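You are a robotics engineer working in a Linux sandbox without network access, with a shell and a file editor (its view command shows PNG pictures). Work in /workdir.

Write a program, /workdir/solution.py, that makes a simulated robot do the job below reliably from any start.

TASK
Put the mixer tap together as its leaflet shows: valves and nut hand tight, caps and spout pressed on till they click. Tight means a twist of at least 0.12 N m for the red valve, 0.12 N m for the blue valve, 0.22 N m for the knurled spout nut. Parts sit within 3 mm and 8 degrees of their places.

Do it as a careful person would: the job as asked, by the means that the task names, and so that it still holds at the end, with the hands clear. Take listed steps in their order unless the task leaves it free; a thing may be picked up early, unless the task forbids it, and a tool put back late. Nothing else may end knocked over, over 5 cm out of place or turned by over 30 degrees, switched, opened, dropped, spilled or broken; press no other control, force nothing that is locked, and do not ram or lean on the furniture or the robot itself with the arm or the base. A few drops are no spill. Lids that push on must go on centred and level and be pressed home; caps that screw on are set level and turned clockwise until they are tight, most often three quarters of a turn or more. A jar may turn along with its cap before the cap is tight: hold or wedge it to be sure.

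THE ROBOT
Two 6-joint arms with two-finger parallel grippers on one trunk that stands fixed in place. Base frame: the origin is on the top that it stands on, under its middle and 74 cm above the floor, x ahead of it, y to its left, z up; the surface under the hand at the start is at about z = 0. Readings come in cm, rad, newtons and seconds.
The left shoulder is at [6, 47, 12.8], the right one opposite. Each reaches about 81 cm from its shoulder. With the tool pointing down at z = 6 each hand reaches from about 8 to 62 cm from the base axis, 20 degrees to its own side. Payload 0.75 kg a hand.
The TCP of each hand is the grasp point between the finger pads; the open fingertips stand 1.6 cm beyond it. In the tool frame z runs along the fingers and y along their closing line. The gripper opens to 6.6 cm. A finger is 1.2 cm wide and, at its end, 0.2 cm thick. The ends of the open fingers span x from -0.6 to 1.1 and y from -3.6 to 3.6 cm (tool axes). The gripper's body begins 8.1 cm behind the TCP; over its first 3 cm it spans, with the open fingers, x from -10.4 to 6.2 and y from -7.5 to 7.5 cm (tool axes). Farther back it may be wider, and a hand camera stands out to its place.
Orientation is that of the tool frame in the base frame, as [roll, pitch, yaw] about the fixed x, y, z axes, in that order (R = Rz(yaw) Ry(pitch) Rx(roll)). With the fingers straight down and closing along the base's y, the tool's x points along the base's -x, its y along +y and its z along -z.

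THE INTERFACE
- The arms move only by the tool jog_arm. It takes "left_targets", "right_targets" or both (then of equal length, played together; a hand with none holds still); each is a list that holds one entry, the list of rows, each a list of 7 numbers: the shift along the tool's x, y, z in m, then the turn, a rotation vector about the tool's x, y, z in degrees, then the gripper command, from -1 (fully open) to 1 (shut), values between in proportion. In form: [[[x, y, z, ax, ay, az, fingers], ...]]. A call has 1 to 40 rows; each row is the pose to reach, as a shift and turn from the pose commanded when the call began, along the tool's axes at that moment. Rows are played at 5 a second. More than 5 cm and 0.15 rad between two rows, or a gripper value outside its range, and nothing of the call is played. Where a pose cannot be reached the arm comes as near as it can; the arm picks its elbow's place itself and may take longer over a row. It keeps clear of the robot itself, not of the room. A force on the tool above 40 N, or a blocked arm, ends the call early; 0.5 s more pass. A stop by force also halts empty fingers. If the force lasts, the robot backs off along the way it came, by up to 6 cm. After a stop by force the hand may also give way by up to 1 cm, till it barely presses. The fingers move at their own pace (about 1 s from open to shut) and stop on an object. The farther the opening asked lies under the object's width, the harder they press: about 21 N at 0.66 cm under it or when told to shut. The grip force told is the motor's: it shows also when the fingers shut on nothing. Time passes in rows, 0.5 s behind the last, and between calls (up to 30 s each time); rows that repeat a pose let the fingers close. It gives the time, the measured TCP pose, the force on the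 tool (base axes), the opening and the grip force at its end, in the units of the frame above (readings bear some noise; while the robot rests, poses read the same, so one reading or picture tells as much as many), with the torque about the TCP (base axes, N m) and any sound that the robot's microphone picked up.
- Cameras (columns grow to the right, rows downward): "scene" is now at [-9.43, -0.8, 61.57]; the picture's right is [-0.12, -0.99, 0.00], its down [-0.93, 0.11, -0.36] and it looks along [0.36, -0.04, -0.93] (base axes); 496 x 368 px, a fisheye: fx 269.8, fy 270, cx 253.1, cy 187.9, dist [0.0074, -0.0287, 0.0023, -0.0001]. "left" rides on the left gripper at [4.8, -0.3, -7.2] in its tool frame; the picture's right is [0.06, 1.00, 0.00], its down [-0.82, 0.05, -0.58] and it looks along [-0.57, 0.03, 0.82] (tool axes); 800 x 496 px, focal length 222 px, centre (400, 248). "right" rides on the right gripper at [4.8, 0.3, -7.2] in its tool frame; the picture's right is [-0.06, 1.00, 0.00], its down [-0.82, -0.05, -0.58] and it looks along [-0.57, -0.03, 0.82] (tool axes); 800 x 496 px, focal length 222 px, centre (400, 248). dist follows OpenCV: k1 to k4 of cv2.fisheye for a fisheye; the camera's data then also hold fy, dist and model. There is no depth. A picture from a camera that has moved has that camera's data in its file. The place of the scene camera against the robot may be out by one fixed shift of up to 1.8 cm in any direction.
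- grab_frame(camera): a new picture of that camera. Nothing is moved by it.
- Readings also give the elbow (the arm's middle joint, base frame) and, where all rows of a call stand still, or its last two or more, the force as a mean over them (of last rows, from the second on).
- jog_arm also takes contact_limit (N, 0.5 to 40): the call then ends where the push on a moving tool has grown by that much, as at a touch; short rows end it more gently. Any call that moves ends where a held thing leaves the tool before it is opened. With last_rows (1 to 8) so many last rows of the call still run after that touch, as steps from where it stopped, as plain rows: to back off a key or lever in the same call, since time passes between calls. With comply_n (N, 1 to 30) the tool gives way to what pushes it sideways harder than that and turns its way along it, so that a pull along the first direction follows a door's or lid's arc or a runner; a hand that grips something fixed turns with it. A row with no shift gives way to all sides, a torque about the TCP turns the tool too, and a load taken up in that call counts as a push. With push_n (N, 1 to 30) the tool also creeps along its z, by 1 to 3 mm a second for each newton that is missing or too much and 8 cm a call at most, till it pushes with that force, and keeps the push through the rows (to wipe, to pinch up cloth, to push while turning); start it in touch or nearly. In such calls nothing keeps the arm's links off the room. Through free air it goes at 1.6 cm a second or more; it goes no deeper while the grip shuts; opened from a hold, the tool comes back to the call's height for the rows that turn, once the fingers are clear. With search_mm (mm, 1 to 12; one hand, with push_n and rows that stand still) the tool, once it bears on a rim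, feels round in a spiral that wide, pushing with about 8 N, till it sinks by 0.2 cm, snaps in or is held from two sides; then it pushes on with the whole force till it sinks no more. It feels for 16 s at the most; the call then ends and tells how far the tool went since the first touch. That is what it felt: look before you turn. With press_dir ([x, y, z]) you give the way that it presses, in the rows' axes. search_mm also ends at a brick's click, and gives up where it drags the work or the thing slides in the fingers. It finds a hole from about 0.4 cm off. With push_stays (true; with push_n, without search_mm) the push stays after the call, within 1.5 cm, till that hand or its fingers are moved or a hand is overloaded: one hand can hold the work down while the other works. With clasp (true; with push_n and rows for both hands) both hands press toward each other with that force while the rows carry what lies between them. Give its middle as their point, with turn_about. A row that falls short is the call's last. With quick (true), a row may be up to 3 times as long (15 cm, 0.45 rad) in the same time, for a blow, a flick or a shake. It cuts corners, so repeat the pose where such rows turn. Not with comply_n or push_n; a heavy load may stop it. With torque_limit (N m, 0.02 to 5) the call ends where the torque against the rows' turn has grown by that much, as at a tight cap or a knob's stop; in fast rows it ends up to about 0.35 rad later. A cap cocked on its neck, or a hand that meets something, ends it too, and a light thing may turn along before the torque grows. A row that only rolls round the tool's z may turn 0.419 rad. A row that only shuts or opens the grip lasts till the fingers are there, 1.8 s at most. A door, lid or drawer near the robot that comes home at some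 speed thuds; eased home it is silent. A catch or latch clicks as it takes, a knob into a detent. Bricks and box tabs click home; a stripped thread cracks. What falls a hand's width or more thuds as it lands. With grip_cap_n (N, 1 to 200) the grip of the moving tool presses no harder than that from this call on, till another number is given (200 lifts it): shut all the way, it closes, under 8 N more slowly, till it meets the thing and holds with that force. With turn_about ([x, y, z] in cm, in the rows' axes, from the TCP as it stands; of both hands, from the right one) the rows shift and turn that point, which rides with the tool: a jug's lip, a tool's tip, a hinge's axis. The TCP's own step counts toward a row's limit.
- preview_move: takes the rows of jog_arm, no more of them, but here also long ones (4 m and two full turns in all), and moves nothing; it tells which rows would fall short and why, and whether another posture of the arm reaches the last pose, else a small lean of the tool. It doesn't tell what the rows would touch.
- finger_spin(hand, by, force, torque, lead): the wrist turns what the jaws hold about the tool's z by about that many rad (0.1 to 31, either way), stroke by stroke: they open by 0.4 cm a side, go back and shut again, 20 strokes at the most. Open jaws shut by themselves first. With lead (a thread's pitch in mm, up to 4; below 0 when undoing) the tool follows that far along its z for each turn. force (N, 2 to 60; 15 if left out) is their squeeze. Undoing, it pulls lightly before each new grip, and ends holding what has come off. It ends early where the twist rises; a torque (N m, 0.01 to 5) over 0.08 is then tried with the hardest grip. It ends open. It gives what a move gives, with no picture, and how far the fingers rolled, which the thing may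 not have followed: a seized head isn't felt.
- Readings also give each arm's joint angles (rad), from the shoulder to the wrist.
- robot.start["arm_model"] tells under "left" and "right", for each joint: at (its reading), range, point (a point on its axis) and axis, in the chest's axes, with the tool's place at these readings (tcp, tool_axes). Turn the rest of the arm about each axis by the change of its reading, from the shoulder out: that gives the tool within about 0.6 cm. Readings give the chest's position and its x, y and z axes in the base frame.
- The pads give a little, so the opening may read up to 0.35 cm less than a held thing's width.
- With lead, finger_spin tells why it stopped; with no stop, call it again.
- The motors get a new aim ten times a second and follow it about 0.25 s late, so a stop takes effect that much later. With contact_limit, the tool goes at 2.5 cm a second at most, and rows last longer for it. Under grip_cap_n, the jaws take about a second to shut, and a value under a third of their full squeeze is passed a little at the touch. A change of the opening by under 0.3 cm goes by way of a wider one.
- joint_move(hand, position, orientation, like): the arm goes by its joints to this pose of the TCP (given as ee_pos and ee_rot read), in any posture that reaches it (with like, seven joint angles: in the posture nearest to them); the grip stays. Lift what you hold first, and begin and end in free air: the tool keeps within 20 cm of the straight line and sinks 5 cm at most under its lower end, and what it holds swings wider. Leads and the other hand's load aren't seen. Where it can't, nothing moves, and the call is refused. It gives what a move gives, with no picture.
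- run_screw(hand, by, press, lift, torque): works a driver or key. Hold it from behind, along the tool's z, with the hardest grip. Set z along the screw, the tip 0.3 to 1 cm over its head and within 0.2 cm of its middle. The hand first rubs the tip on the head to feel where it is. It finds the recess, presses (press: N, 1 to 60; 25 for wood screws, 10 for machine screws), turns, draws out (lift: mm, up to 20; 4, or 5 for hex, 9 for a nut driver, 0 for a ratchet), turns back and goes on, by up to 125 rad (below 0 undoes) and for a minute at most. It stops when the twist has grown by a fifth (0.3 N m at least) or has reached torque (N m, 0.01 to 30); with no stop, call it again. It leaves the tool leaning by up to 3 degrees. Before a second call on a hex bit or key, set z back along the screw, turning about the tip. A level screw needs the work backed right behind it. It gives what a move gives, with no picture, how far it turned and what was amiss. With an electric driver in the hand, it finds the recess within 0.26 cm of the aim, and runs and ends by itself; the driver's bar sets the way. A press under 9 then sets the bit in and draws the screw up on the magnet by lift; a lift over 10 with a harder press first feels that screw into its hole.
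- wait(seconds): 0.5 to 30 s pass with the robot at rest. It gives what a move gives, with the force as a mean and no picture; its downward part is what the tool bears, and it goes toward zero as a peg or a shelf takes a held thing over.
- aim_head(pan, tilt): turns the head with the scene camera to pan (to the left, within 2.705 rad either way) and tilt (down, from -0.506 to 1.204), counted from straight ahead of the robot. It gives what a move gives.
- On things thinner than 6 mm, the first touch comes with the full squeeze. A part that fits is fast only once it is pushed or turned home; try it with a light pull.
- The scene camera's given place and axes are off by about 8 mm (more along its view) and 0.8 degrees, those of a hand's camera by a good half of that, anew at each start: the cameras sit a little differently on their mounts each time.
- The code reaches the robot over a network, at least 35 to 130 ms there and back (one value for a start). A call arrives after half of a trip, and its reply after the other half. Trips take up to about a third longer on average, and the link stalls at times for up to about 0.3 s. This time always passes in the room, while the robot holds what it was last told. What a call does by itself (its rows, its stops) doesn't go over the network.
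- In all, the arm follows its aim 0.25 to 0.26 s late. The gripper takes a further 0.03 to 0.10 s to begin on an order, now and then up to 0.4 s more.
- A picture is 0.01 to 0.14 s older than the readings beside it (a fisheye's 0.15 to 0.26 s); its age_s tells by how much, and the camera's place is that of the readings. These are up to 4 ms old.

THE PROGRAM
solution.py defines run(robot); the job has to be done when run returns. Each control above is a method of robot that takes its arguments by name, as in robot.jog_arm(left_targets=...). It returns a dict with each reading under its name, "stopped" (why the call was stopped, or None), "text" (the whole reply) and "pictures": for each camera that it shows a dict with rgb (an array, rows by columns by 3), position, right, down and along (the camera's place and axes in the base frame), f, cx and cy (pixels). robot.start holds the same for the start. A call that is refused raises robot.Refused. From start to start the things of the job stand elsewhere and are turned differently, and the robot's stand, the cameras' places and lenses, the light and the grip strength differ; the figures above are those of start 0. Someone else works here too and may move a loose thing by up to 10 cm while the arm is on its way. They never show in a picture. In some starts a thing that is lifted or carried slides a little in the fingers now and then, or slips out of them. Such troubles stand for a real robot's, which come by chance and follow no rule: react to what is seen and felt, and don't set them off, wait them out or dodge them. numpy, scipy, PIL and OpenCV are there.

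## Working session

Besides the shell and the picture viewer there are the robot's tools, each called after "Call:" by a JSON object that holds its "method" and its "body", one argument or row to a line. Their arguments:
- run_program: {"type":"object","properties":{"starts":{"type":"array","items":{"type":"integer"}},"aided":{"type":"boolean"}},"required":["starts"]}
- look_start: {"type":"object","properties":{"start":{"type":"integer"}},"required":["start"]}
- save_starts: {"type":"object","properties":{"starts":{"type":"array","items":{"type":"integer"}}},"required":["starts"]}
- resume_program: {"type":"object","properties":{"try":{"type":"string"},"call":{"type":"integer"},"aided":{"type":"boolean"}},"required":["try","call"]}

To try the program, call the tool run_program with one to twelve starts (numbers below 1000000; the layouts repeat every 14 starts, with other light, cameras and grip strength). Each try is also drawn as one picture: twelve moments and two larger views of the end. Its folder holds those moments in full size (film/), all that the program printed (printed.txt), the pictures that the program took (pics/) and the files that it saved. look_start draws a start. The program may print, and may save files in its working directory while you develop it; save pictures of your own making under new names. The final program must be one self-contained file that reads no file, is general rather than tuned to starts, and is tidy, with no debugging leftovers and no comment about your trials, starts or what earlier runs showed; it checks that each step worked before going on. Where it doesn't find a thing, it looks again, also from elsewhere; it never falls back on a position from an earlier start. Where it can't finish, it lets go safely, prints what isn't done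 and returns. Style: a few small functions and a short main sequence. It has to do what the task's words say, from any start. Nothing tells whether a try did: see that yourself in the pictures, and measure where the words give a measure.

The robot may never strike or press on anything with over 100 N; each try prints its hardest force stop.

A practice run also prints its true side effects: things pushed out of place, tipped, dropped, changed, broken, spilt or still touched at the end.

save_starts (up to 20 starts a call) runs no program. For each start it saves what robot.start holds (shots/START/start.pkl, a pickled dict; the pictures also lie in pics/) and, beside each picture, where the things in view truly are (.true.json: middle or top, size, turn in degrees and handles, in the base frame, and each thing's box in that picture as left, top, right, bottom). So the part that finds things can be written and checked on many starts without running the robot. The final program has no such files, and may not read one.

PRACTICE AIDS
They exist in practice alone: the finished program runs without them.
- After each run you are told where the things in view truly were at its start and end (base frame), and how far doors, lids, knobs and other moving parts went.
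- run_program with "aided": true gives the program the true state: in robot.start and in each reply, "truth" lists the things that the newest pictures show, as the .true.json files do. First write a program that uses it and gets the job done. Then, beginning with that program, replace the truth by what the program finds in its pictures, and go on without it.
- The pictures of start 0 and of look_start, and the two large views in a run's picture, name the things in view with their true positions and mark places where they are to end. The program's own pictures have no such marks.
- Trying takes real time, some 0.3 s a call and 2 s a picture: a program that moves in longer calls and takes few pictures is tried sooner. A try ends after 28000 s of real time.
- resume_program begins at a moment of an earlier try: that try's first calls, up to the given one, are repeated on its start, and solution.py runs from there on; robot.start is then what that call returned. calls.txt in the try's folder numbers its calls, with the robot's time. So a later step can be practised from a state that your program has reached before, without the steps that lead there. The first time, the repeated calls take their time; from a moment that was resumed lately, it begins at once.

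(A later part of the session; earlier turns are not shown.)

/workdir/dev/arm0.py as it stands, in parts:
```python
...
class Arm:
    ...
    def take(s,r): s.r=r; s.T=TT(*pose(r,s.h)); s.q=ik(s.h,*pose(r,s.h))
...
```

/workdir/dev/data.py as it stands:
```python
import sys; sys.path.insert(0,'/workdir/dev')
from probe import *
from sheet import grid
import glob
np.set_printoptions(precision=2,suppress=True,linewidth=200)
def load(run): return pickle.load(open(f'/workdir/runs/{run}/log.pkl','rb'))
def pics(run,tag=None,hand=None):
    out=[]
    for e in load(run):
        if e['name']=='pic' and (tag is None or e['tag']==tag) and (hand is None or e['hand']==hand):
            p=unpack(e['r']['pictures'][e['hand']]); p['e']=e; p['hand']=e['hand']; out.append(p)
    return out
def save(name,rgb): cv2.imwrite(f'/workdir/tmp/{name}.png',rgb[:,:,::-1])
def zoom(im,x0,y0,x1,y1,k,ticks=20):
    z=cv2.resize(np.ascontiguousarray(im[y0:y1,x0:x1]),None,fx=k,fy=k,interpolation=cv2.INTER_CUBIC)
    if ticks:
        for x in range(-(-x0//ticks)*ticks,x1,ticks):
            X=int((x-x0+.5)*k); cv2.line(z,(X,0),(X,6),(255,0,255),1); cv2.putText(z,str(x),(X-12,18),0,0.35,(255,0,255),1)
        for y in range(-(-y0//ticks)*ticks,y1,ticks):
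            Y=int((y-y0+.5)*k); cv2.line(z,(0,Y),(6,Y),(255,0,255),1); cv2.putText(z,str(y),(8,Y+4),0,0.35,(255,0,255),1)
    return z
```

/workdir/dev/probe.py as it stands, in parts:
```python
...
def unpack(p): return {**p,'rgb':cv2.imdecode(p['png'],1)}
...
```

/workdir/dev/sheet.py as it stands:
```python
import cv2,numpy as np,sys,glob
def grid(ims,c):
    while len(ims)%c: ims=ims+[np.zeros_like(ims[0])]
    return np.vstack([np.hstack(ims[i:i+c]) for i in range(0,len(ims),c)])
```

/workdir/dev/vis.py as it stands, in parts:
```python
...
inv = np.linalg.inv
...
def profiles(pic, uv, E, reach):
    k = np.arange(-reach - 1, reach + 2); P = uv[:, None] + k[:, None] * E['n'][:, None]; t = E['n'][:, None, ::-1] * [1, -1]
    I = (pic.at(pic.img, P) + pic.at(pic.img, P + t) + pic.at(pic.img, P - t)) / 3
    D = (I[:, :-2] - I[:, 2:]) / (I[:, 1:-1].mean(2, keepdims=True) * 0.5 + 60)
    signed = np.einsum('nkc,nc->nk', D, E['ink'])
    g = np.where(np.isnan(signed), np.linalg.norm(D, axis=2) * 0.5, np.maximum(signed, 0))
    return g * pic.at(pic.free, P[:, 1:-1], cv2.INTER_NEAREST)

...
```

View /workdir/tmp/a.png

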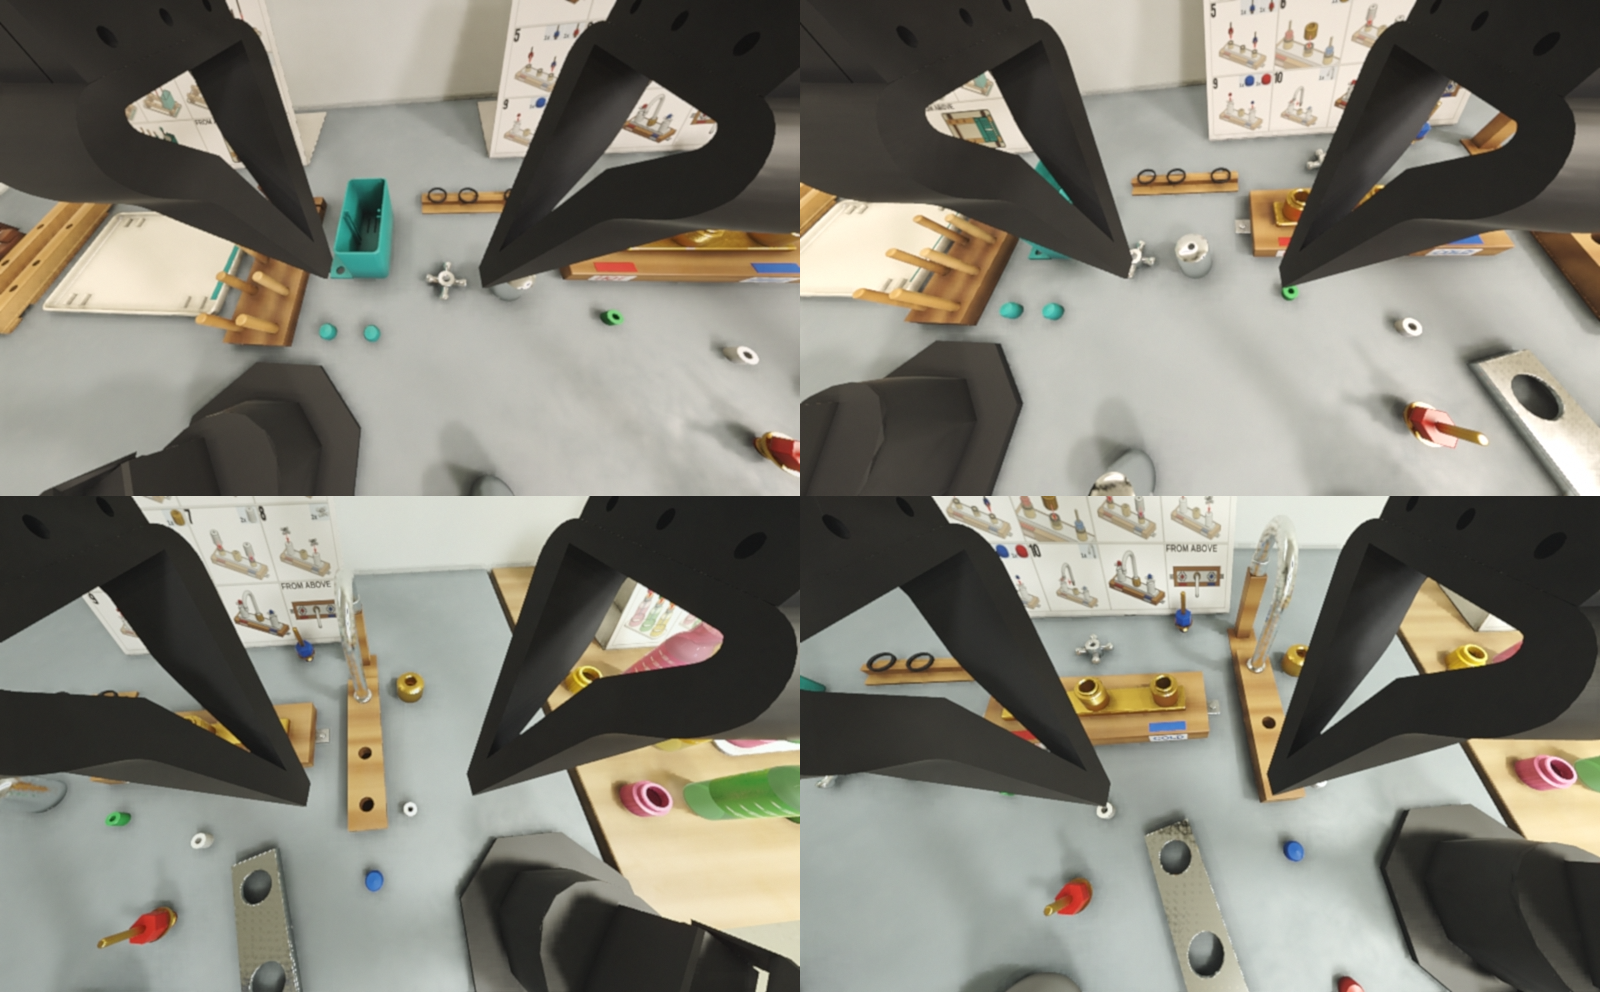

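View /workdir/tmp/b.png

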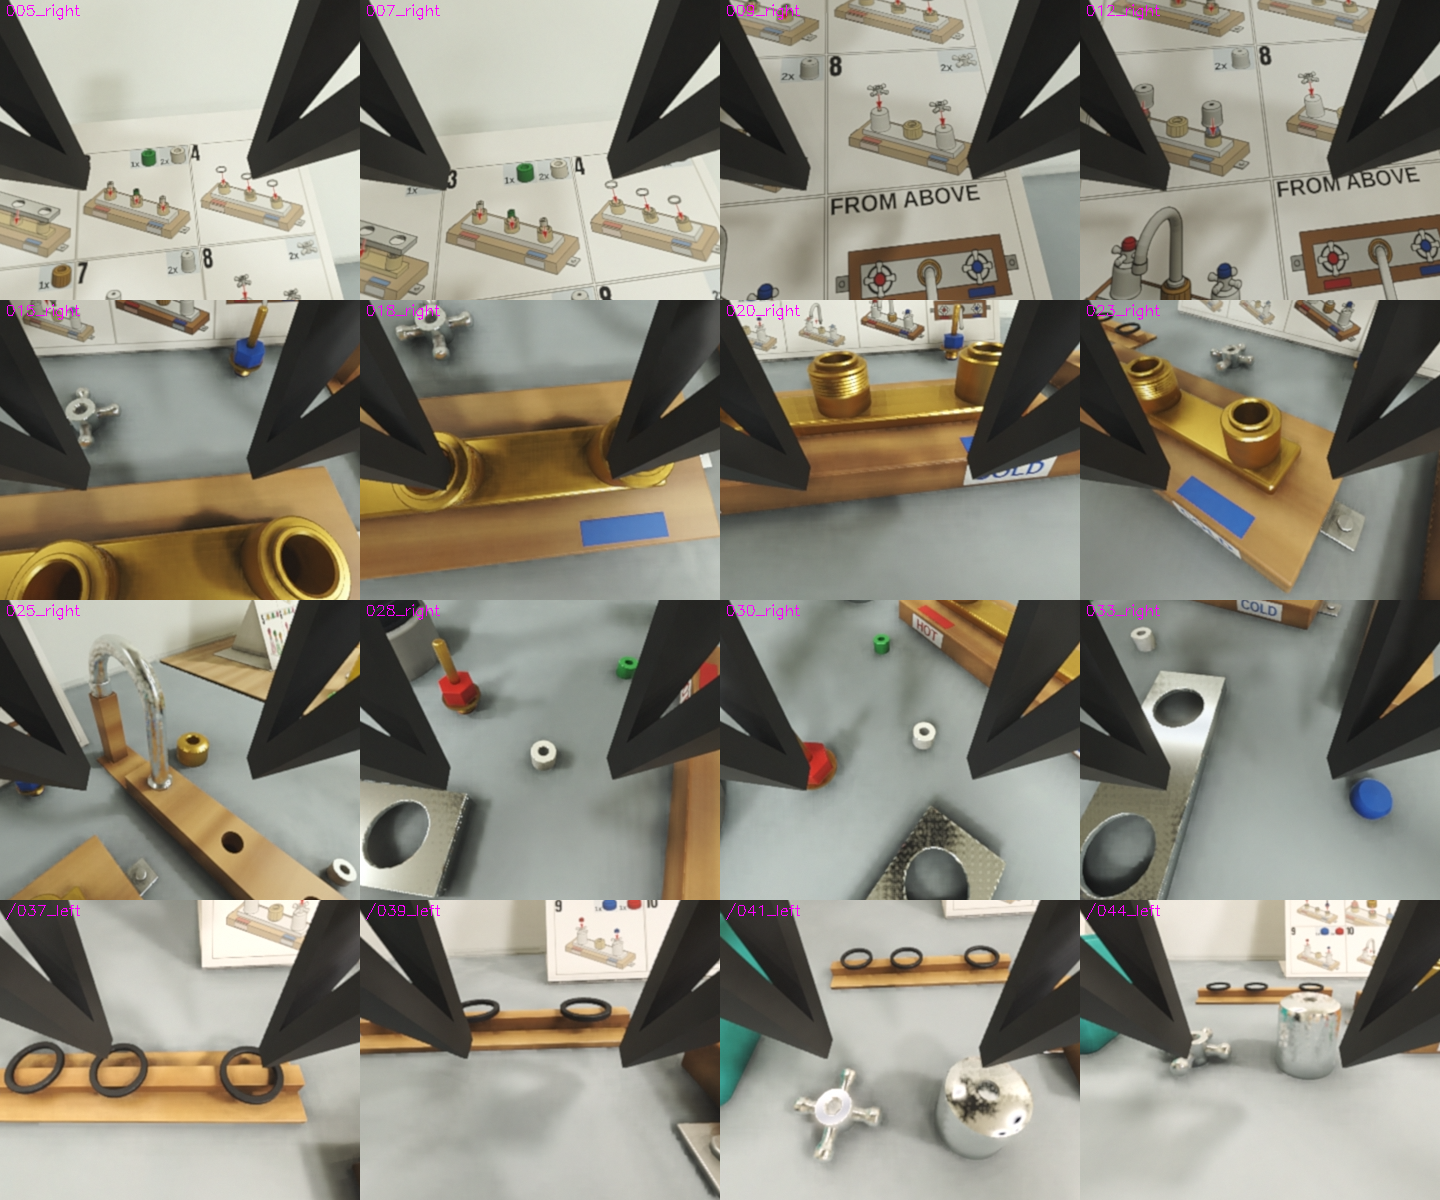

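```bash
cd /workdir && cat > dev/t.py <<'E'
from data import *
import json
L=load('006_start0')
e=[e for e in L if e['name']=='pic' and e['hand']=='left'][0]
print({k:v for k,v in e['r']['pictures']['left'].items() if k!='png'})
e=[e for e in L if e['name']=='jog'][0]
print({k:v for k,v in e['r'].items() if k not in('pictures','truth')})
for k in range(14):
    T={}
    for c in ('scene','left','right'):
        for t in json.load(open(f'shots/{k}/pics/000_{c}.true.json'))['things']: T[(t['name'],tuple(t['centre']))]=t
    ab=lambda n:''.join(w[:2] for w in n.split()[-2:])
    print(k,len(T),' '.join(f"{ab(n)}({c[0]:.0f},{c[1]:.0f})" for (n,c),t in sorted(T.items())))
E
python dev/t.py
```

```text
{'position': array([20.79, 39.19, 34.8 ]), 'right': array([0.29, 0.96, 0.01]), 'down': array([ 0.79, -0.24,  0.56]), 'along': array([ 0.53, -0.16, -0.83]), 'f': 221.5, 'cx': 400.0, 'cy': 248.0, 'age_s': 0.044}
{'stopped': None, 'text': "time: 1.0\nleft_ee_pos: [28.78, 3.25, 27.69]\nleft_ee_rot: [3.131, -0.001, -3.14]\nleft_contact_force: [-1.3, 3.1, -0.6]\nleft_wrist_torque: [-0.14, 0.01, -0.05]\nleft_width: 6.6\nleft_grasp_force: 0.1\nleft_joint angles: [1.091, 0.74, 0.0, 0.239, -0.002, 2.173, 1.091]\nleft_elbow: [17.19, 24.85, 30.93]\nleft hand out of reach, approached as far as the arm can: row 2 (row 2: joint 5 at its end (1 is at the shoulder); short by 0.6 cm and 0.0 rad)\nright_ee_pos: [33.14, -25.6, 28.37]\nright_ee_rot: [-3.131, -0.011, -3.14]\nright_contact_force: [-2.5, -2.0, -3.9]\nright_wrist_torque: [0.07, -0.07, 0.01]\nright_width: 6.59\nright_grasp_force: 0.0\nright_joint angles: [0.668, -0.019, 0.0, 1.408, -0.002, 1.768, 0.667]\nright_elbow: [10.28, -43.43, 42.72]\nleft joints allow a turn about the tool's z of: [4.014, -1.92]\nchest position: [0.01, 0.02, 12.79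]\nchest axes: [[1.0, 0.0, 0.0], [0.0, 1.0, 0.0], [0.0, 0.0, 1.0]]\nhead pan, tilt: [-0.12, 1.201]", 'time': 1.0, 'left_ee_pos': [28.78, 3.25, 27.69], 'left_ee_rot': [3.131, -0.001, -3.14], 'left_contact_force': [-1.3, 3.1, -0.6], 'left_wrist_torque': [-0.14, 0.01, -0.05], 'left_width': 6.6, 'left_grasp_force': 0.1, 'left_joint angles': [1.091, 0.74, 0.0, 0.239, -0.002, 2.173, 1.091], 'left_elbow': [17.19, 24.85, 30.93], 'left hand out of reach, approached as far as the arm can': 'row 2 (row 2: joint 5 at its end (1 is at the shoulder); short by 0.6 cm and 0.0 rad)', 'right_ee_pos': [33.14, -25.6, 28.37], 'right_ee_rot': [-3.131, -0.011, -3.14], 'right_contact_force': [-2.5, -2.0, -3.9], 'right_wrist_torque': [0.07, -0.07, 0.01], 'right_width': 6.59, 'right_grasp_force': 0.0, 'right_joint angles': [0.668, -0.019, 0.0, 1.408, -0.002, 1.768, 0.667], 'right_elbow': [10.28, -43.43, 42.72], "left joints allow a turn about the tool's z of": [4.014, -1.92], 'chest position': [0.01, 0.02, 12.79], 'chest axes': [[1.0, 0.0, 0.0], [0.0, 1.0, 0.0], [0.0, 0.0, 1.0]], 'head pan, tilt': [-0.12, 1.201]}
0 16 inca(13,-27) blva(50,-16) copl(5,-16) crha(28,27) crha(45,-2) flli(23,6) spnu(40,-34) inca(0,-29) reva(11,-3) seri(42,15) seri(43,22) seri(43,27) vase(19,-5) vase(21,-32) vash(5,23) vash(27,18)
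1 16 inca(48,-13) blva(49,-2) copl(16,-14) crha(17,25) crha(26,9) flli(47,3) spnu(40,-41) inca(29,-36) reva(12,-12) seri(47,15) seri(47,21) seri(47,27) vase(53,7) vase(62,30) vash(25,21) vash(38,19)
2 16 inca(18,-46) blva(44,-19) copl(7,-13) crha(21,16) crha(32,16) flli(17,3) spnu(4,-30) inca(15,-22) reva(21,-45) seri(42,10) seri(42,15) seri(42,22) vase(43,-13) vase(45,-24) vash(13,12) vash(24,-6)
3 16 inca(49,-12) blva(18,-29) copl(20,-13) crha(19,28) crha(30,24) spnu(37,-36) tale(67,-4) inca(29,-45) reva(24,-21) seri(47,28) seri(47,17) nesp(48,-26) vase(51,-0) vase(53,15) vash(22,5) vash(28,12)
4 16 inca(15,-36) blva(34,-36) copl(25,1) crha(21,20) crha(34,27) flli(42,24) spnu(12,-12) inca(54,-35) reva(45,-41) seri(47,16) seri(47,22) seri(47,27) vase(33,-20) vase(47,-17) vash(15,-3) vash(33,19)
5 16 inca(23,-17) blva(46,0) copl(19,1) crha(17,18) crha(36,28) flli(61,26) spnu(34,-36) inca(26,-43) reva(20,-6) seri(47,15) seri(47,20) seri(47,27) vase(49,3) vase(53,16) vash(27,21) vash(35,16)
6 16 inca(31,-33) blva(42,-5) copl(10,-4) crha(13,22) crha(20,7) flli(43,3) spnu(43,-13) inca(13,-32) reva(22,-36) seri(42,21) seri(42,15) seri(42,27) vase(47,-20) vase(50,2) vash(18,-6) vash(24,23)
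7 16 inca(7,-32) blva(18,-27) copl(15,-14) crha(20,3) crha(50,28) flli(49,-5) spnu(48,-42) inca(30,-38) reva(12,-31) seri(42,10) seri(42,16) nesp(43,-32) vase(42,-24) vase(43,-7) vash(9,6) vash(34,23)
8 16 inca(48,-15) blva(28,-31) copl(15,-5) crha(22,13) crha(55,22) flli(45,-21) spnu(33,-47) inca(41,-37) reva(16,-30) seri(47,21) seri(47,14) seri(47,28) vase(25,5) vase(53,13) vash(50,4) vash(62,23)
9 16 inca(23,-40) blva(37,-44) copl(23,-12) crha(11,23) crha(24,9) flli(49,-4) spnu(6,-16) inca(2,-24) reva(40,-39) seri(42,17) seri(42,10) seri(42,22) vase(44,-1) vase(48,-13) vash(12,-6) vash(24,20)
10 16 inca(52,-22) blva(27,-8) copl(27,-19) crha(17,-14) crha(28,18) spnu(43,-52) peti(25,26) inca(19,-30) reva(25,-48) seri(47,4) seri(47,16) seri(47,11) nesp(48,-36) vase(54,9) vash(25,1) vash(35,3)
11 16 inca(11,-6) blva(45,-11) copl(25,-5) crha(11,7) crha(53,3) flli(57,20) spnu(23,-33) inca(32,-43) reva(38,-41) seri(47,22) seri(47,15) seri(47,27) nesp(48,-26) vase(32,3) vash(23,25) vash(32,21)
12 16 inca(25,-45) blva(41,-36) copl(26,-5) crha(21,25) crha(36,22) flli(49,-19) spnu(12,-12) inca(33,-39) reva(18,2) seri(47,14) seri(47,28) seri(47,20) vase(46,2) vase(50,-6) vash(13,8) vash(26,16)
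13 16 inca(16,-36) blva(36,-37) copl(14,-6) crha(17,12) crha(21,23) flli(40,17) spnu(9,-31) inca(18,-21) reva(21,-29) seri(47,27) seri(47,20) seri(47,14) vase(30,-14) vase(50,6) vash(28,2) vash(32,21)
```

```bash
cd /workdir
mkdir -p src && cat > src/10_geometry.py <<'E'
"""Puts the mixer tap together as its leaflet shows. Lengths are in cm, angles in rad."""
import itertools

import cv2
import numpy as np
from numpy.linalg import inv, norm
from scipy import ndimage
from scipy.optimize import least_squares
from scipy.spatial import ConvexHull
from scipy.spatial.transform import Rotation


class Trouble(Exception):
    """A step that did not work."""


# ---------------------------------------------------------------- geometry

def frame(place=(0, 0, 0), turn=(0, 0, 0)):
    """The pose of a place and a rotation vector. Like the helpers below, it also takes stacks."""
    place, turn = np.broadcast_arrays(np.asarray(place, float), np.asarray(turn, float))
    pose = np.zeros(place.shape[:-1] + (4, 4))
    pose[..., :3, :3] = Rotation.from_rotvec(turn.reshape(-1, 3).copy()).as_matrix().reshape(place.shape + (3,))
    pose[..., :3, 3] = place
    pose[..., 3, 3] = 1
    return pose


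def about(axis, angle):
    return frame(turn=np.multiply.outer(angle, np.eye(3)["xyz".index(axis)]))


def up(height):
    return frame((0, 0, height))


def twist(vector):
    return frame(vector[..., :3], vector[..., 3:6])


def untwist(pose):
    turn = Rotation.from_matrix(pose[..., :3, :3]).as_rotvec()
    return np.concatenate([pose[..., :3, 3], turn], -1)


def apply(pose, points):
    return np.asarray(points, float) @ np.swapaxes(pose[..., :3, :3], -1, -2) + pose[..., None, :3, 3]


def unit(vector):
    return vector / (norm(vector, axis=-1, keepdims=True) + 1e-12)


def heading(pose):
    return np.arctan2(pose[..., 1, 0], pose[..., 0, 0])


def wrap(angle, period=2 * np.pi):
    return (angle + period / 2) % period - period / 2


def lattice(*axes):
    return np.array(list(itertools.product(*axes)), float)


def pointing(place, yaw=0.0, lean=0.0):
    """A tool pose with the fingers down; a lean turns them towards the heading `yaw`."""
    return frame(place) @ about("z", yaw) @ about("y", np.pi - lean)

E
cat > src/20_vision.py <<'E'

# ---------------------------------------------------------------- pictures and edge models

class Picture:
    """A picture, its lens, the camera's pose, and the mask of what the fingers leave free."""

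    def __init__(self, data):
        self.rgb = data["rgb"]
        self.focal = np.array([data["f"], data.get("fy", data["f"])])
        self.centre = np.array([data["cx"], data["cy"]]) - 0.5
        self.fisheye = [*data["dist"][::-1], 1] if "dist" in data else None
        self.pose = np.eye(4)
        self.pose[:3] = np.column_stack([data[key] for key in ("right", "down", "along", "position")])
        self.pose = twist(untwist(self.pose))
        self.free = np.pad(np.ones(np.array(self.rgb.shape[:2]) - 6, "u1"), 3)
        self.image = cv2.GaussianBlur(self.rgb.astype("f4"), (0, 0), 0.6)

    def lens(self, points):
        if self.fisheye is None:
            return points[..., :2] / np.maximum(points[..., 2:], 0.01) * self.focal + self.centre
        radius = norm(points[..., :2], axis=-1, keepdims=True) + 1e-9
        angle = np.arctan2(radius, points[..., 2:])
        bent = np.where(angle < 1.3, angle * np.polyval(self.fisheye, angle ** 2), 9)
        return points[..., :2] / radius * bent * self.focal + self.centre

    def project(self, points):
        return self.lens((points - self.pose[:3, 3]) @ self.pose[:3, :3])

    def rays(self, pixels):
        flat = (pixels - self.centre) / self.focal
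        if self.fisheye is not None:
            angle = radius = norm(flat, axis=-1, keepdims=True) + 1e-9
            for _ in range(5):
                angle = radius / np.polyval(self.fisheye, angle ** 2)
            flat = flat / radius * np.tan(np.minimum(angle, 1.5))
        return unit(np.concatenate([flat, np.ones_like(flat[..., :1])], -1)) @ self.pose[:3, :3].T

    def hide(self, solids, pose, margin=4):
        for solid in solids:
            outline = cv2.convexHull(np.clip(self.project(apply(pose, solid.points)), -3e3, 3e3).round().astype("i4"))
            cv2.fillConvexPoly(self.free, outline, 0)
            cv2.polylines(self.free, [outline], True, 0, 2 * margin)


def sample(image, pixels):
    """The image's values at pixel positions of any shape; zero outside."""
    flat = np.clip(pixels, -9, 9999).astype("f4").reshape(-1, 2)
    padded = np.pad(flat, ((0, -len(flat) % 512), (0, 0))).reshape(-1, 512, 2)
    values = cv2.remap(image, padded, None, cv2.INTER_LINEAR)
    return values.reshape(-1, *image.shape[2:])[:len(flat)].reshape(pixels.shape[:-1] + image.shape[2:])


COLOURS = dict(wood=(190, 140, 80), brass=(190, 150, 50), red=(190, 40, 35), blue=(45, 85, 175),
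               green=(50, 150, 60), white=(215, 215, 210), table=(150, 155, 158),
               black=None, bore=None, chrome=None, rim=None)
MATERIALS = list(COLOURS)


def contrast(inner, outer):
    """The change of colour across an edge between two materials; NaN where it may be any."""
    pair = {inner, outer}
    if inner == outer:
        return np.zeros(3)
    if pair & {"black", "bore"}:
        return np.full(3, -1 / 3 if inner in ("black", "bore") else 1 / 3)
    if pair & {"chrome", "rim"} or pair in ({"wood", "brass"}, {"white", "table"}):
        return np.full(3, np.nan)
    first, second = np.array(COLOURS[inner], float), np.array(COLOURS[outer], float)
    change, mean = first / first.sum() - second / second.sum(), unit(first + second)
    return 1.2 * unit(change - mean * (change @ mean))


CONTRASTS = np.array([[contrast(inner, outer) for outer in MATERIALS] for inner in MATERIALS])


class Solid:
    """A convex piece of one material."""

    def __init__(self, material, points):
        self.material = MATERIALS.index(material)
        self.points = np.asarray(points, float)
        planes = ConvexHull(self.points).equations
        self.planes = planes[np.unique(planes.round(5), axis=0, return_index=True)[1]]
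        self.middle = self.points.mean(0)
        self.radius = norm(self.points - self.middle, axis=1).max()

    def moved(self, pose):
        return Solid(MATERIALS[self.material], apply(pose, self.points))


def circle(radius, z=0.0, sides=32, y=0.0):
    angles = np.arange(sides) * 2 * np.pi / sides
    return np.column_stack([radius * np.cos(angles), y + radius * np.sin(angles), np.full(sides, z)])


def lathe(material, *profile, **options):
    return Solid(material, np.vstack([circle(radius, z, **options) for radius, z in profile]))


def cylinder(material, radius, bottom, top, **options):
    return lathe(material, (radius, bottom), (radius, top), **options)


def disc(material, radius, z, **options):
    return cylinder(material, radius, z, z + 0.01, **options)


def box(material, xs, ys, zs):
    return Solid(material, lattice(xs, ys, zs))


def first_hits(solids, eye, rays):
    """For each ray the index of the first solid that it meets, or -1."""
    depth, which = np.full(len(rays), np.inf), np.full(len(rays), -1)
    for index, solid in enumerate(solids):
        offset = solid.middle - eye
        near = np.flatnonzero(offset @ offset - (rays @ offset) ** 2 < solid.radius ** 2)
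        slope = rays[near] @ solid.planes[:, :3].T + 1e-12
        reach = -(solid.planes[:, :3] @ eye + solid.planes[:, 3]) / slope
        enter, leave = np.where(slope < 0, reach, 0).max(1), np.where(slope > 0, reach, np.inf).min(1)
        hit = (enter < leave) & (enter < depth[near])
        depth[near[hit]], which[near[hit]] = enter[hit], index
    return which


def silhouette(solid, eye, step):
    """Points on the solid's outline as seen from the eye, `step` rad apart, and their tangents."""
    offsets = solid.points - eye
    ahead = -solid.planes[np.argmax(solid.planes[:, :3] @ eye + solid.planes[:, 3]), :3]
    across = unit(np.cross(ahead, (0.3, 0.5, 0.81)))
    flat = offsets @ np.column_stack([across, np.cross(ahead, across)]) / np.maximum(offsets @ ahead, 1e-3)[:, None]
    corners = solid.points[cv2.convexHull(flat.astype("f4"), returnPoints=False)[:, 0]]
    sides = np.roll(corners, -1, 0) - corners
    along = np.r_[0, np.cumsum(norm(np.cross(sides, unit(corners - eye)), axis=1) / norm(corners + sides / 2 - eye, axis=1))]
    share, side = np.modf(np.interp(np.arange(step / 2, along[-1], step), along, np.arange(len(along))))
    side = side.astype(int)
    return corners[side] + sides[side] * share[:, None], unit(sides[side])


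def visible_edges(picture, solids, pose, gap, others=(), ground="table"):
    """Points on the model's edges that the picture shows, their normals in it and their contrasts."""
    eye = (inv(pose) @ picture.pose)[:3, 3]
    outlines = [silhouette(solid, eye, gap / picture.focal[0]) for solid in solids]
    owner = np.repeat(np.arange(len(solids)), [len(points) for points, _ in outlines])
    points, tangents = map(np.vstack, zip(*outlines))
    pixels = picture.project(apply(pose, points))
    normals = unit(picture.project(apply(pose, points + 0.01 * tangents)) - pixels)[:, ::-1] * (1, -1)
    rays = picture.rays(np.vstack([pixels - 0.5 * normals, pixels + 1.2 * normals])) @ pose[:3, :3]
    inner, outer = first_hits([*solids, *others], eye, rays).reshape(2, -1)
    materials = np.array([solid.material for solid in (*solids, *others)] + [MATERIALS.index(ground)])
    contrasts = CONTRASTS[materials[inner], materials[outer]]
    seen = (inner == owner) & (contrasts != 0).any(1) & (sample(picture.free, pixels) > 0)
    return points[seen], normals[seen], contrasts[seen]


def edge_strength(picture, pixels, normals, contrasts, reach):
    """How clear an edge there is at each pixel step along each normal."""
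    line = pixels[:, None] + np.arange(-reach - 1, reach + 2)[:, None] * normals[:, None]
    aside = normals[:, None, ::-1] * (1, -1)
    colours = sample(picture.image, np.stack([line - aside, line, line + aside])).mean(0)
    change = (colours[:, :-2] - colours[:, 2:]) / (colours[:, 1:-1].mean(2, keepdims=True) / 2 + 60)
    signed = np.einsum("nkc,nc->nk", change, contrasts)
    strength = np.where(np.isnan(signed), norm(change, axis=2) / 2, np.maximum(signed, 0))
    return strength * sample(picture.free, line[:, 1:-1])


def nearest_edges(picture, pixels, normals, contrasts, reach):
    """The distance along each normal to the likeliest edge in the picture, and its weight."""
    strength = edge_strength(picture, pixels, normals, contrasts, reach + 1)
    before, here, after = strength[:, :-2], strength[:, 1:-1], strength[:, 2:]
    steps = np.arange(-reach, reach + 1)
    weights = np.where((here > before) & (here >= after) & (here > 0.03), here / (here + 0.15), 0)
    best = np.arange(len(pixels)), (weights * np.exp(-(steps / reach) ** 2)).argmax(1)
    fraction = 0.5 * (before - after)[best] / ((before - 2 * here + after)[best] - 1e-9)
    return steps[best[1]] + np.clip(fraction, -0.5, 0.5), weights[best]


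class Fit:
    """A model's pose, refined until its edges lie on those of the pictures.

    `spread` tells how far off the guess may be, as shifts along and turns about the model's axes.
    """

    def __init__(self, pictures, solids, guess, spread, reaches=(8, 5, 3, 2, 2), gap=3.0, **scene):
        prior, change = np.diag(1 / np.maximum(spread, 1e-5) ** 2), np.zeros(6)
        self.pose, self.quality, self.count, self.information = guess, 0.0, 0, np.zeros((6, 6))
        for reach in reaches:
            nearby = guess @ twist(change + np.vstack([np.zeros(6), 1e-4 * np.eye(6)]))
            rows = np.vstack([self.compare(picture, solids, nearby, reach, gap, scene) for picture in pictures])
            if len(rows) < 8:
                self.quality = 0.0
                return
            slopes, distances, weights = rows[:, :6], rows[:, 6], rows[:, 7]
            step = np.zeros(6)
            for share in (1.0, 0.6, 0.4, 0.3):
                misses = (distances - slopes @ step) / max(share * reach, 0.7)
                trust = weights / (1 + misses ** 2) ** 2 / (2 + 0.04 * reach ** 2)
                self.information = slopes.T @ (slopes * trust[:, None])
                step = np.linalg.solve(self.information + prior, slopes.T @ (trust * distances) - prior @ change)
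            change = change + step
            self.pose, self.count = guess @ twist(change), len(rows)
            self.quality = np.mean(weights * np.exp(-0.5 * (distances - slopes @ step) ** 2))

    @staticmethod
    def compare(picture, solids, nearby, reach, gap, scene):
        points, normals, contrasts = visible_edges(picture, solids, nearby[0], gap, **scene)
        if not len(points):
            return np.zeros((0, 8))
        pixels = picture.project(apply(nearby, points))
        slopes = ((pixels[1:] - pixels[0]) * normals).sum(2).T / 1e-4
        return np.column_stack([slopes, *nearest_edges(picture, pixels[0], normals, contrasts, reach)])

E
cat > src/40_arm.py <<'E'

# ---------------------------------------------------------------- arms

UPPER_ARM, ELBOW_BEND, FOREARM, HAND = 30.586, 0.196, 30.0, 19.975
JOINT_LIMITS = np.array([(-3.0, 3.0), (-1.7, 1.2), (0.42, 3.0), (-3.0, 3.0), (0.25, 2.15), (-2.95, 2.95)])
JOINT_FRICTION = np.array([3, 18, 9, 3, 4.5, 4.5]) / 1000
JOINT_AT_REST = np.array([0.3, 0.6, 0.6, 1.5, 1.5, 2.0]) / 1000
WIDEST = 6.6


def sag(joints):
    """How far gravity pulls each joint past its command."""
    lever = np.sin(joints[1] + ELBOW_BEND) + 0.8 * np.sin(joints[1] + joints[2])
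    return np.array([0, 16 * lever, 7, 0, 0, 0]) / 1000


class Arm:
    """One arm with its camera. Poses are true ones: the calibration is applied to the readings."""

    def __init__(self, robot, name):
        self.robot, self.name = robot, name
        self.side = 1 if name == "left" else -1
        self.shoulder = np.array([6, 47 * self.side, 12.8])
        self.offsets, self.shift = np.zeros(6), np.zeros(3)
        self.read(robot.start)
        self.mount = inv(self.forward(self.joints)) @ Picture(robot.start["pictures"][name]).pose
        self.command, self.trend = self.joints - sag(self.joints) / 3, np.zeros(6)
        self.opening = WIDEST
        self.jig_views = []

    def forward(self, joints):
        q = np.moveaxis(joints, -1, 0)
        elbow = frame(self.shoulder) @ about("z", -self.side * q[0]) @ about("y", q[1] + ELBOW_BEND) @ up(UPPER_ARM)
        wrist = elbow @ about("y", q[2] - ELBOW_BEND) @ up(FOREARM)
        return wrist @ about("z", -self.side * q[3]) @ about("y", q[4]) @ about("z", -self.side * q[5]) @ up(HAND)

    def inverse(self, pose):
        x, y, z = np.moveaxis(pose[..., :3, 3] - HAND * pose[..., :3, 2] - self.shoulder, -1, 0)
        swing, rise, span = np.arctan2(y, x), np.arctan2(np.hypot(x, y), z), np.sqrt(x * x + y * y + z * z)
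        excess = UPPER_ARM ** 2 - FOREARM ** 2
        upper = rise - np.arccos(np.minimum((span ** 2 + excess) / (2 * UPPER_ARM * span), 1))
        lower = rise + np.arccos(np.minimum((span ** 2 - excess) / (2 * FOREARM * span), 1))
        hand = about("y", -lower) @ about("z", -swing) @ pose
        return np.stack([-self.side * swing, upper - ELBOW_BEND, lower - upper + ELBOW_BEND,
                         -self.side * np.arctan2(hand[..., 1, 2], hand[..., 0, 2]), np.arccos(hand[..., 2, 2].clip(-1, 1)),
                         -self.side * np.arctan2(hand[..., 2, 1], -hand[..., 2, 0])], -1)

    def pose_at(self, joints):
        return frame(self.shift) @ self.forward(joints + self.offsets)

    def joints_for(self, pose):
        return self.inverse(frame(-self.shift) @ pose) - self.offsets

    def reaches(self, pose):
        joints = self.joints_for(pose)
        return ((joints > JOINT_LIMITS[:, 0]) & (joints < JOINT_LIMITS[:, 1])).all(-1)

    @property
    def pose(self):
        return self.pose_at(self.joints)

    def read(self, reply):
        turn = Rotation.from_euler("xyz", reply[f"{self.name}_ee_rot"]).as_rotvec()
        self.joints = self.inverse(frame(reply[f"{self.name}_ee_pos"], turn))
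        self.width = reply[f"{self.name}_width"]
        self.force = np.array(reply[f"{self.name}_contact_force"])
        return reply

    def route(self, start, goal, step):
        """Joint angles from one set to another, the tool going round the shoulder at an even climb."""
        ends = self.forward(np.array([start, goal]))
        places = ends[:, :3, 3] - self.shoulder
        polar = np.column_stack([np.hypot(*places.T[:2]), np.arctan2(*places.T[1::-1]), places[:, 2]])
        swing = abs(polar[1, 1] - polar[0, 1]) * polar[:, 0].max()
        turned = max(abs(goal - start)[3:].max(), norm(untwist(inv(ends[0]) @ ends[1])[3:]))
        count = int(max(np.hypot(swing, norm((polar[1] - polar[0])[::2])) / step, turned / 0.11)) + 1
        shares = np.arange(1, count + 1)[:, None] / count
        radius, angle, height = (polar[0] + shares * (polar[1] - polar[0])).T
        blend = start + shares * (goal - start)
        poses = self.forward(blend)
        poses[:, :3, 3] = np.column_stack([radius * np.cos(angle), radius * np.sin(angle), height]) + self.shoulder
        joints = self.inverse(poses)
        fine = ((joints > JOINT_LIMITS[:, 0] - 0.1) & (joints < JOINT_LIMITS[:, 1] + 0.04)).all()
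        return joints if fine else blend

    def move(self, *poses, step=3.5, opening=None, **options):
        """Goes through the poses, each command led by what the joints' sag and friction will take."""
        self.opening = self.opening if opening is None else min(opening, WIDEST)
        path = [self.joints]
        for pose in poses:
            path.extend(self.route(path[-1], self.joints_for(pose), step))
        for first in range(1, len(path), 38):
            reply = self.follow(path[first:first + 38], options)
            if reply["stopped"]:
                break
        return reply

    def follow(self, path, options):
        commands, last = [self.command], self.joints
        for joints in path:
            moving = abs(joints - last) > JOINT_AT_REST
            self.trend = np.where(moving, np.sign(joints - last), self.trend)
            commands.append(np.where(moving, joints - sag(joints) + JOINT_FRICTION * self.trend, commands[-1]))
            last = np.where(moving, joints, last)
        reply = self.jog(untwist(inv(self.forward(self.command)) @ self.forward(np.array(commands[1:]))), **options)
        rest = self.joints - sag(self.joints)
        self.command = rest + np.where(moving, JOINT_FRICTION * self.trend,
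                                       np.clip(commands[-1] - rest, -JOINT_FRICTION, JOINT_FRICTION))
        return reply

    def jog(self, twists, **options):
        grip = 1 - 2 * self.opening / WIDEST
        rows = [[*row[:3] / 100, *np.degrees(row[3:]), grip] for row in np.array(twists, float)]
        return self.read(self.robot.jog_arm(**{f"{self.name}_targets": [np.array(rows).tolist()]}, **options))

    def grip(self, opening, **options):
        self.opening = min(opening, WIDEST)
        self.jog(np.zeros((1, 6)), **options)

    def look(self):
        picture = Picture(self.robot.grab_frame(camera=self.name)["pictures"][self.name])
        picture.arm, picture.joints, picture.width = self, self.joints, self.width
        picture.pose = self.pose @ self.mount
        return picture

E
cat > build.sh <<'E'
#!/bin/bash
cd /workdir && cat src/*.py > dev/core.py && python -c "import sys; sys.path.insert(0,'dev'); import core" && wc -l dev/core.py
E
chmod +x build.sh && ./build.sh && cat > dev/t.py <<'E'
from data import *
import core as C
class R: pass
L=load('006_start0'); R.start={**L[0]['r'],'pictures':{c:unpack(p) for c,p in L[0]['r']['pictures'].items()}}
for h in SIDE:
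    a=C.Arm(R,h); print(a.joints,q6(R.start,h),C.untwist(a.mount)*[1,1,1,57.3,57.3,57.3])
    D=[]
    for e in L:
        if e['name']=='pic' and e['hand']==h:
            a.read(e['r']); p=C.Picture(unpack(e['r']['pictures'][h])); D.append(C.untwist(C.inv(a.forward(a.joints))@p.pose))
    D=np.array(D)*[10,10,10,57.3,57.3,57.3]; print(D.mean(0),D.std(0))
print(C.pointing((0,0,0),0,.2)[:3,:3],O(np.degrees(.2),0))
E
python dev/t.py
```

```text
406 dev/core.py
[1.09 0.57 0.71 0.   1.88 1.09] [1.09 0.56 0.71 0.   1.88 1.09] [  4.74  -0.28  -7.18 -28.08 -26.65  83.68]
[ 47.29  -2.67 -71.75 -28.12 -26.55  83.7 ] [0.2  0.21 0.19 0.05 0.07 0.03]
[ 0.67 -0.02  1.41 -0.    1.76  0.67] [ 0.67 -0.02  1.41 -0.    1.76  0.67] [  4.76   0.28  -7.12 -26.91 -28.67  90.28]
[ 47.46   2.91 -71.28 -26.83 -28.63  90.27] [0.2  0.16 0.15 0.08 0.04 0.04]
[[-0.98  0.    0.2 ]
 [ 0.    1.    0.  ]
 [-0.2   0.   -0.98]] [[-0.98  0.    0.2 ]
 [ 0.    1.    0.  ]
 [-0.2   0.   -0.98]]
```

```bash
cd /workdir && python dev/fing.py | head -1 && cat > src/30_models.py <<'E'

# ---------------------------------------------------------------- the shapes of things

PORT_SPACING, BOARD_TOP, BAR_TOP, SHOULDER, LIP = 9.0, 2.4, 3.33, 5.84, 6.21
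PORTS = dict(left=PORT_SPACING, middle=0.0, right=-PORT_SPACING)
TIP_MIDDLE, TIP_END = 0.33, 1.6


def port(y):
    return [cylinder("brass", 1.69, BAR_TOP, SHOULDER, y=y), disc("rim", 1.69, SHOULDER, y=y),
            cylinder("brass", 1.18, SHOULDER, LIP, y=y), disc("bore", 0.93, LIP, y=y)]


JIG = [box("wood", (-5.03, 4.8), (-14.33, 14.33), (0, BOARD_TOP)),
       box("red", (-4.64, -3.36), (6.6, 11.38), (BOARD_TOP, BOARD_TOP + 0.02)),
       box("blue", (-4.64, -3.36), (-11.38, -6.6), (BOARD_TOP, BOARD_TOP + 0.02)),
       box("brass", (-1.76, 1.76), (-11.37, 11.37), (BOARD_TOP, BAR_TOP)),
       *[solid for y in PORTS.values() for solid in port(y)]]


def fingers(width, length=3.1):
    """The two fingers in the tool's frame, from their tips back to that length."""
    tip = np.array([(0.49, 0, 0), (-0.49, 0, 0), (0.49, 0.15, 0), (-0.49, 0.15, 0)])
    slopes = np.array([(0.81, 0.34, -3.1), (-1.17, 0.34, -3.1), (0.6, 1.41, -3.1), (-1.17, 1.41, -3.1)]) / 3.1
    points = np.vstack([tip, tip + slopes * length]) + (TIP_MIDDLE, width / 2, TIP_END)
    return [Solid("black", points * (1, side, 1)) for side in (-1, 1)]

E
./build.sh && cat > dev/t.py <<'E'
from data import *
import core as C
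class R: pass
L=load('006_start0'); R.start={**L[0]['r'],'pictures':{c:unpack(p) for c,p in L[0]['r']['pictures'].items()}}
ims=[]
for h in ['left']:
    a=C.Arm(R,h)
    for e in L:
        if e['name']=='pic' and e['hand']==h and e['tag']=='fingers':
            a.read(e['r']); p=C.Picture(unpack(e['r']['pictures'][h])); p.pose=C.twist(np.array([0.05-.33,-0.19,-0.25,0.21/57,-0.15/57,0.31/57])); p.pose=C.inv(p.pose)@a.mount
            p.hide(C.fingers(a.width,8),np.eye(4),1); print(a.width)
            im=(p.rgb*1.0)**.7*5.2; im[p.free==0]+=[50,0,0]; ims.append(im.clip(0,255).astype('u1')[::-1,::-1])
save('a',grid([ims[1],ims[3],ims[-2],ims[-1]],2))
E
python dev/t.py
```

```text
{'a0': 0.489, 'a1': -0.487, 'b0': 1.3, 'b1': -1.658, 't': 1.561, 'c0': 1.093, 'tt': 0.15, 'zt': 1.6, 'y0': 0.01, 'y1': 0.337} 0.07453299562917712
433 dev/core.py
0.01
1.58
3.28
4.88
6.59
```

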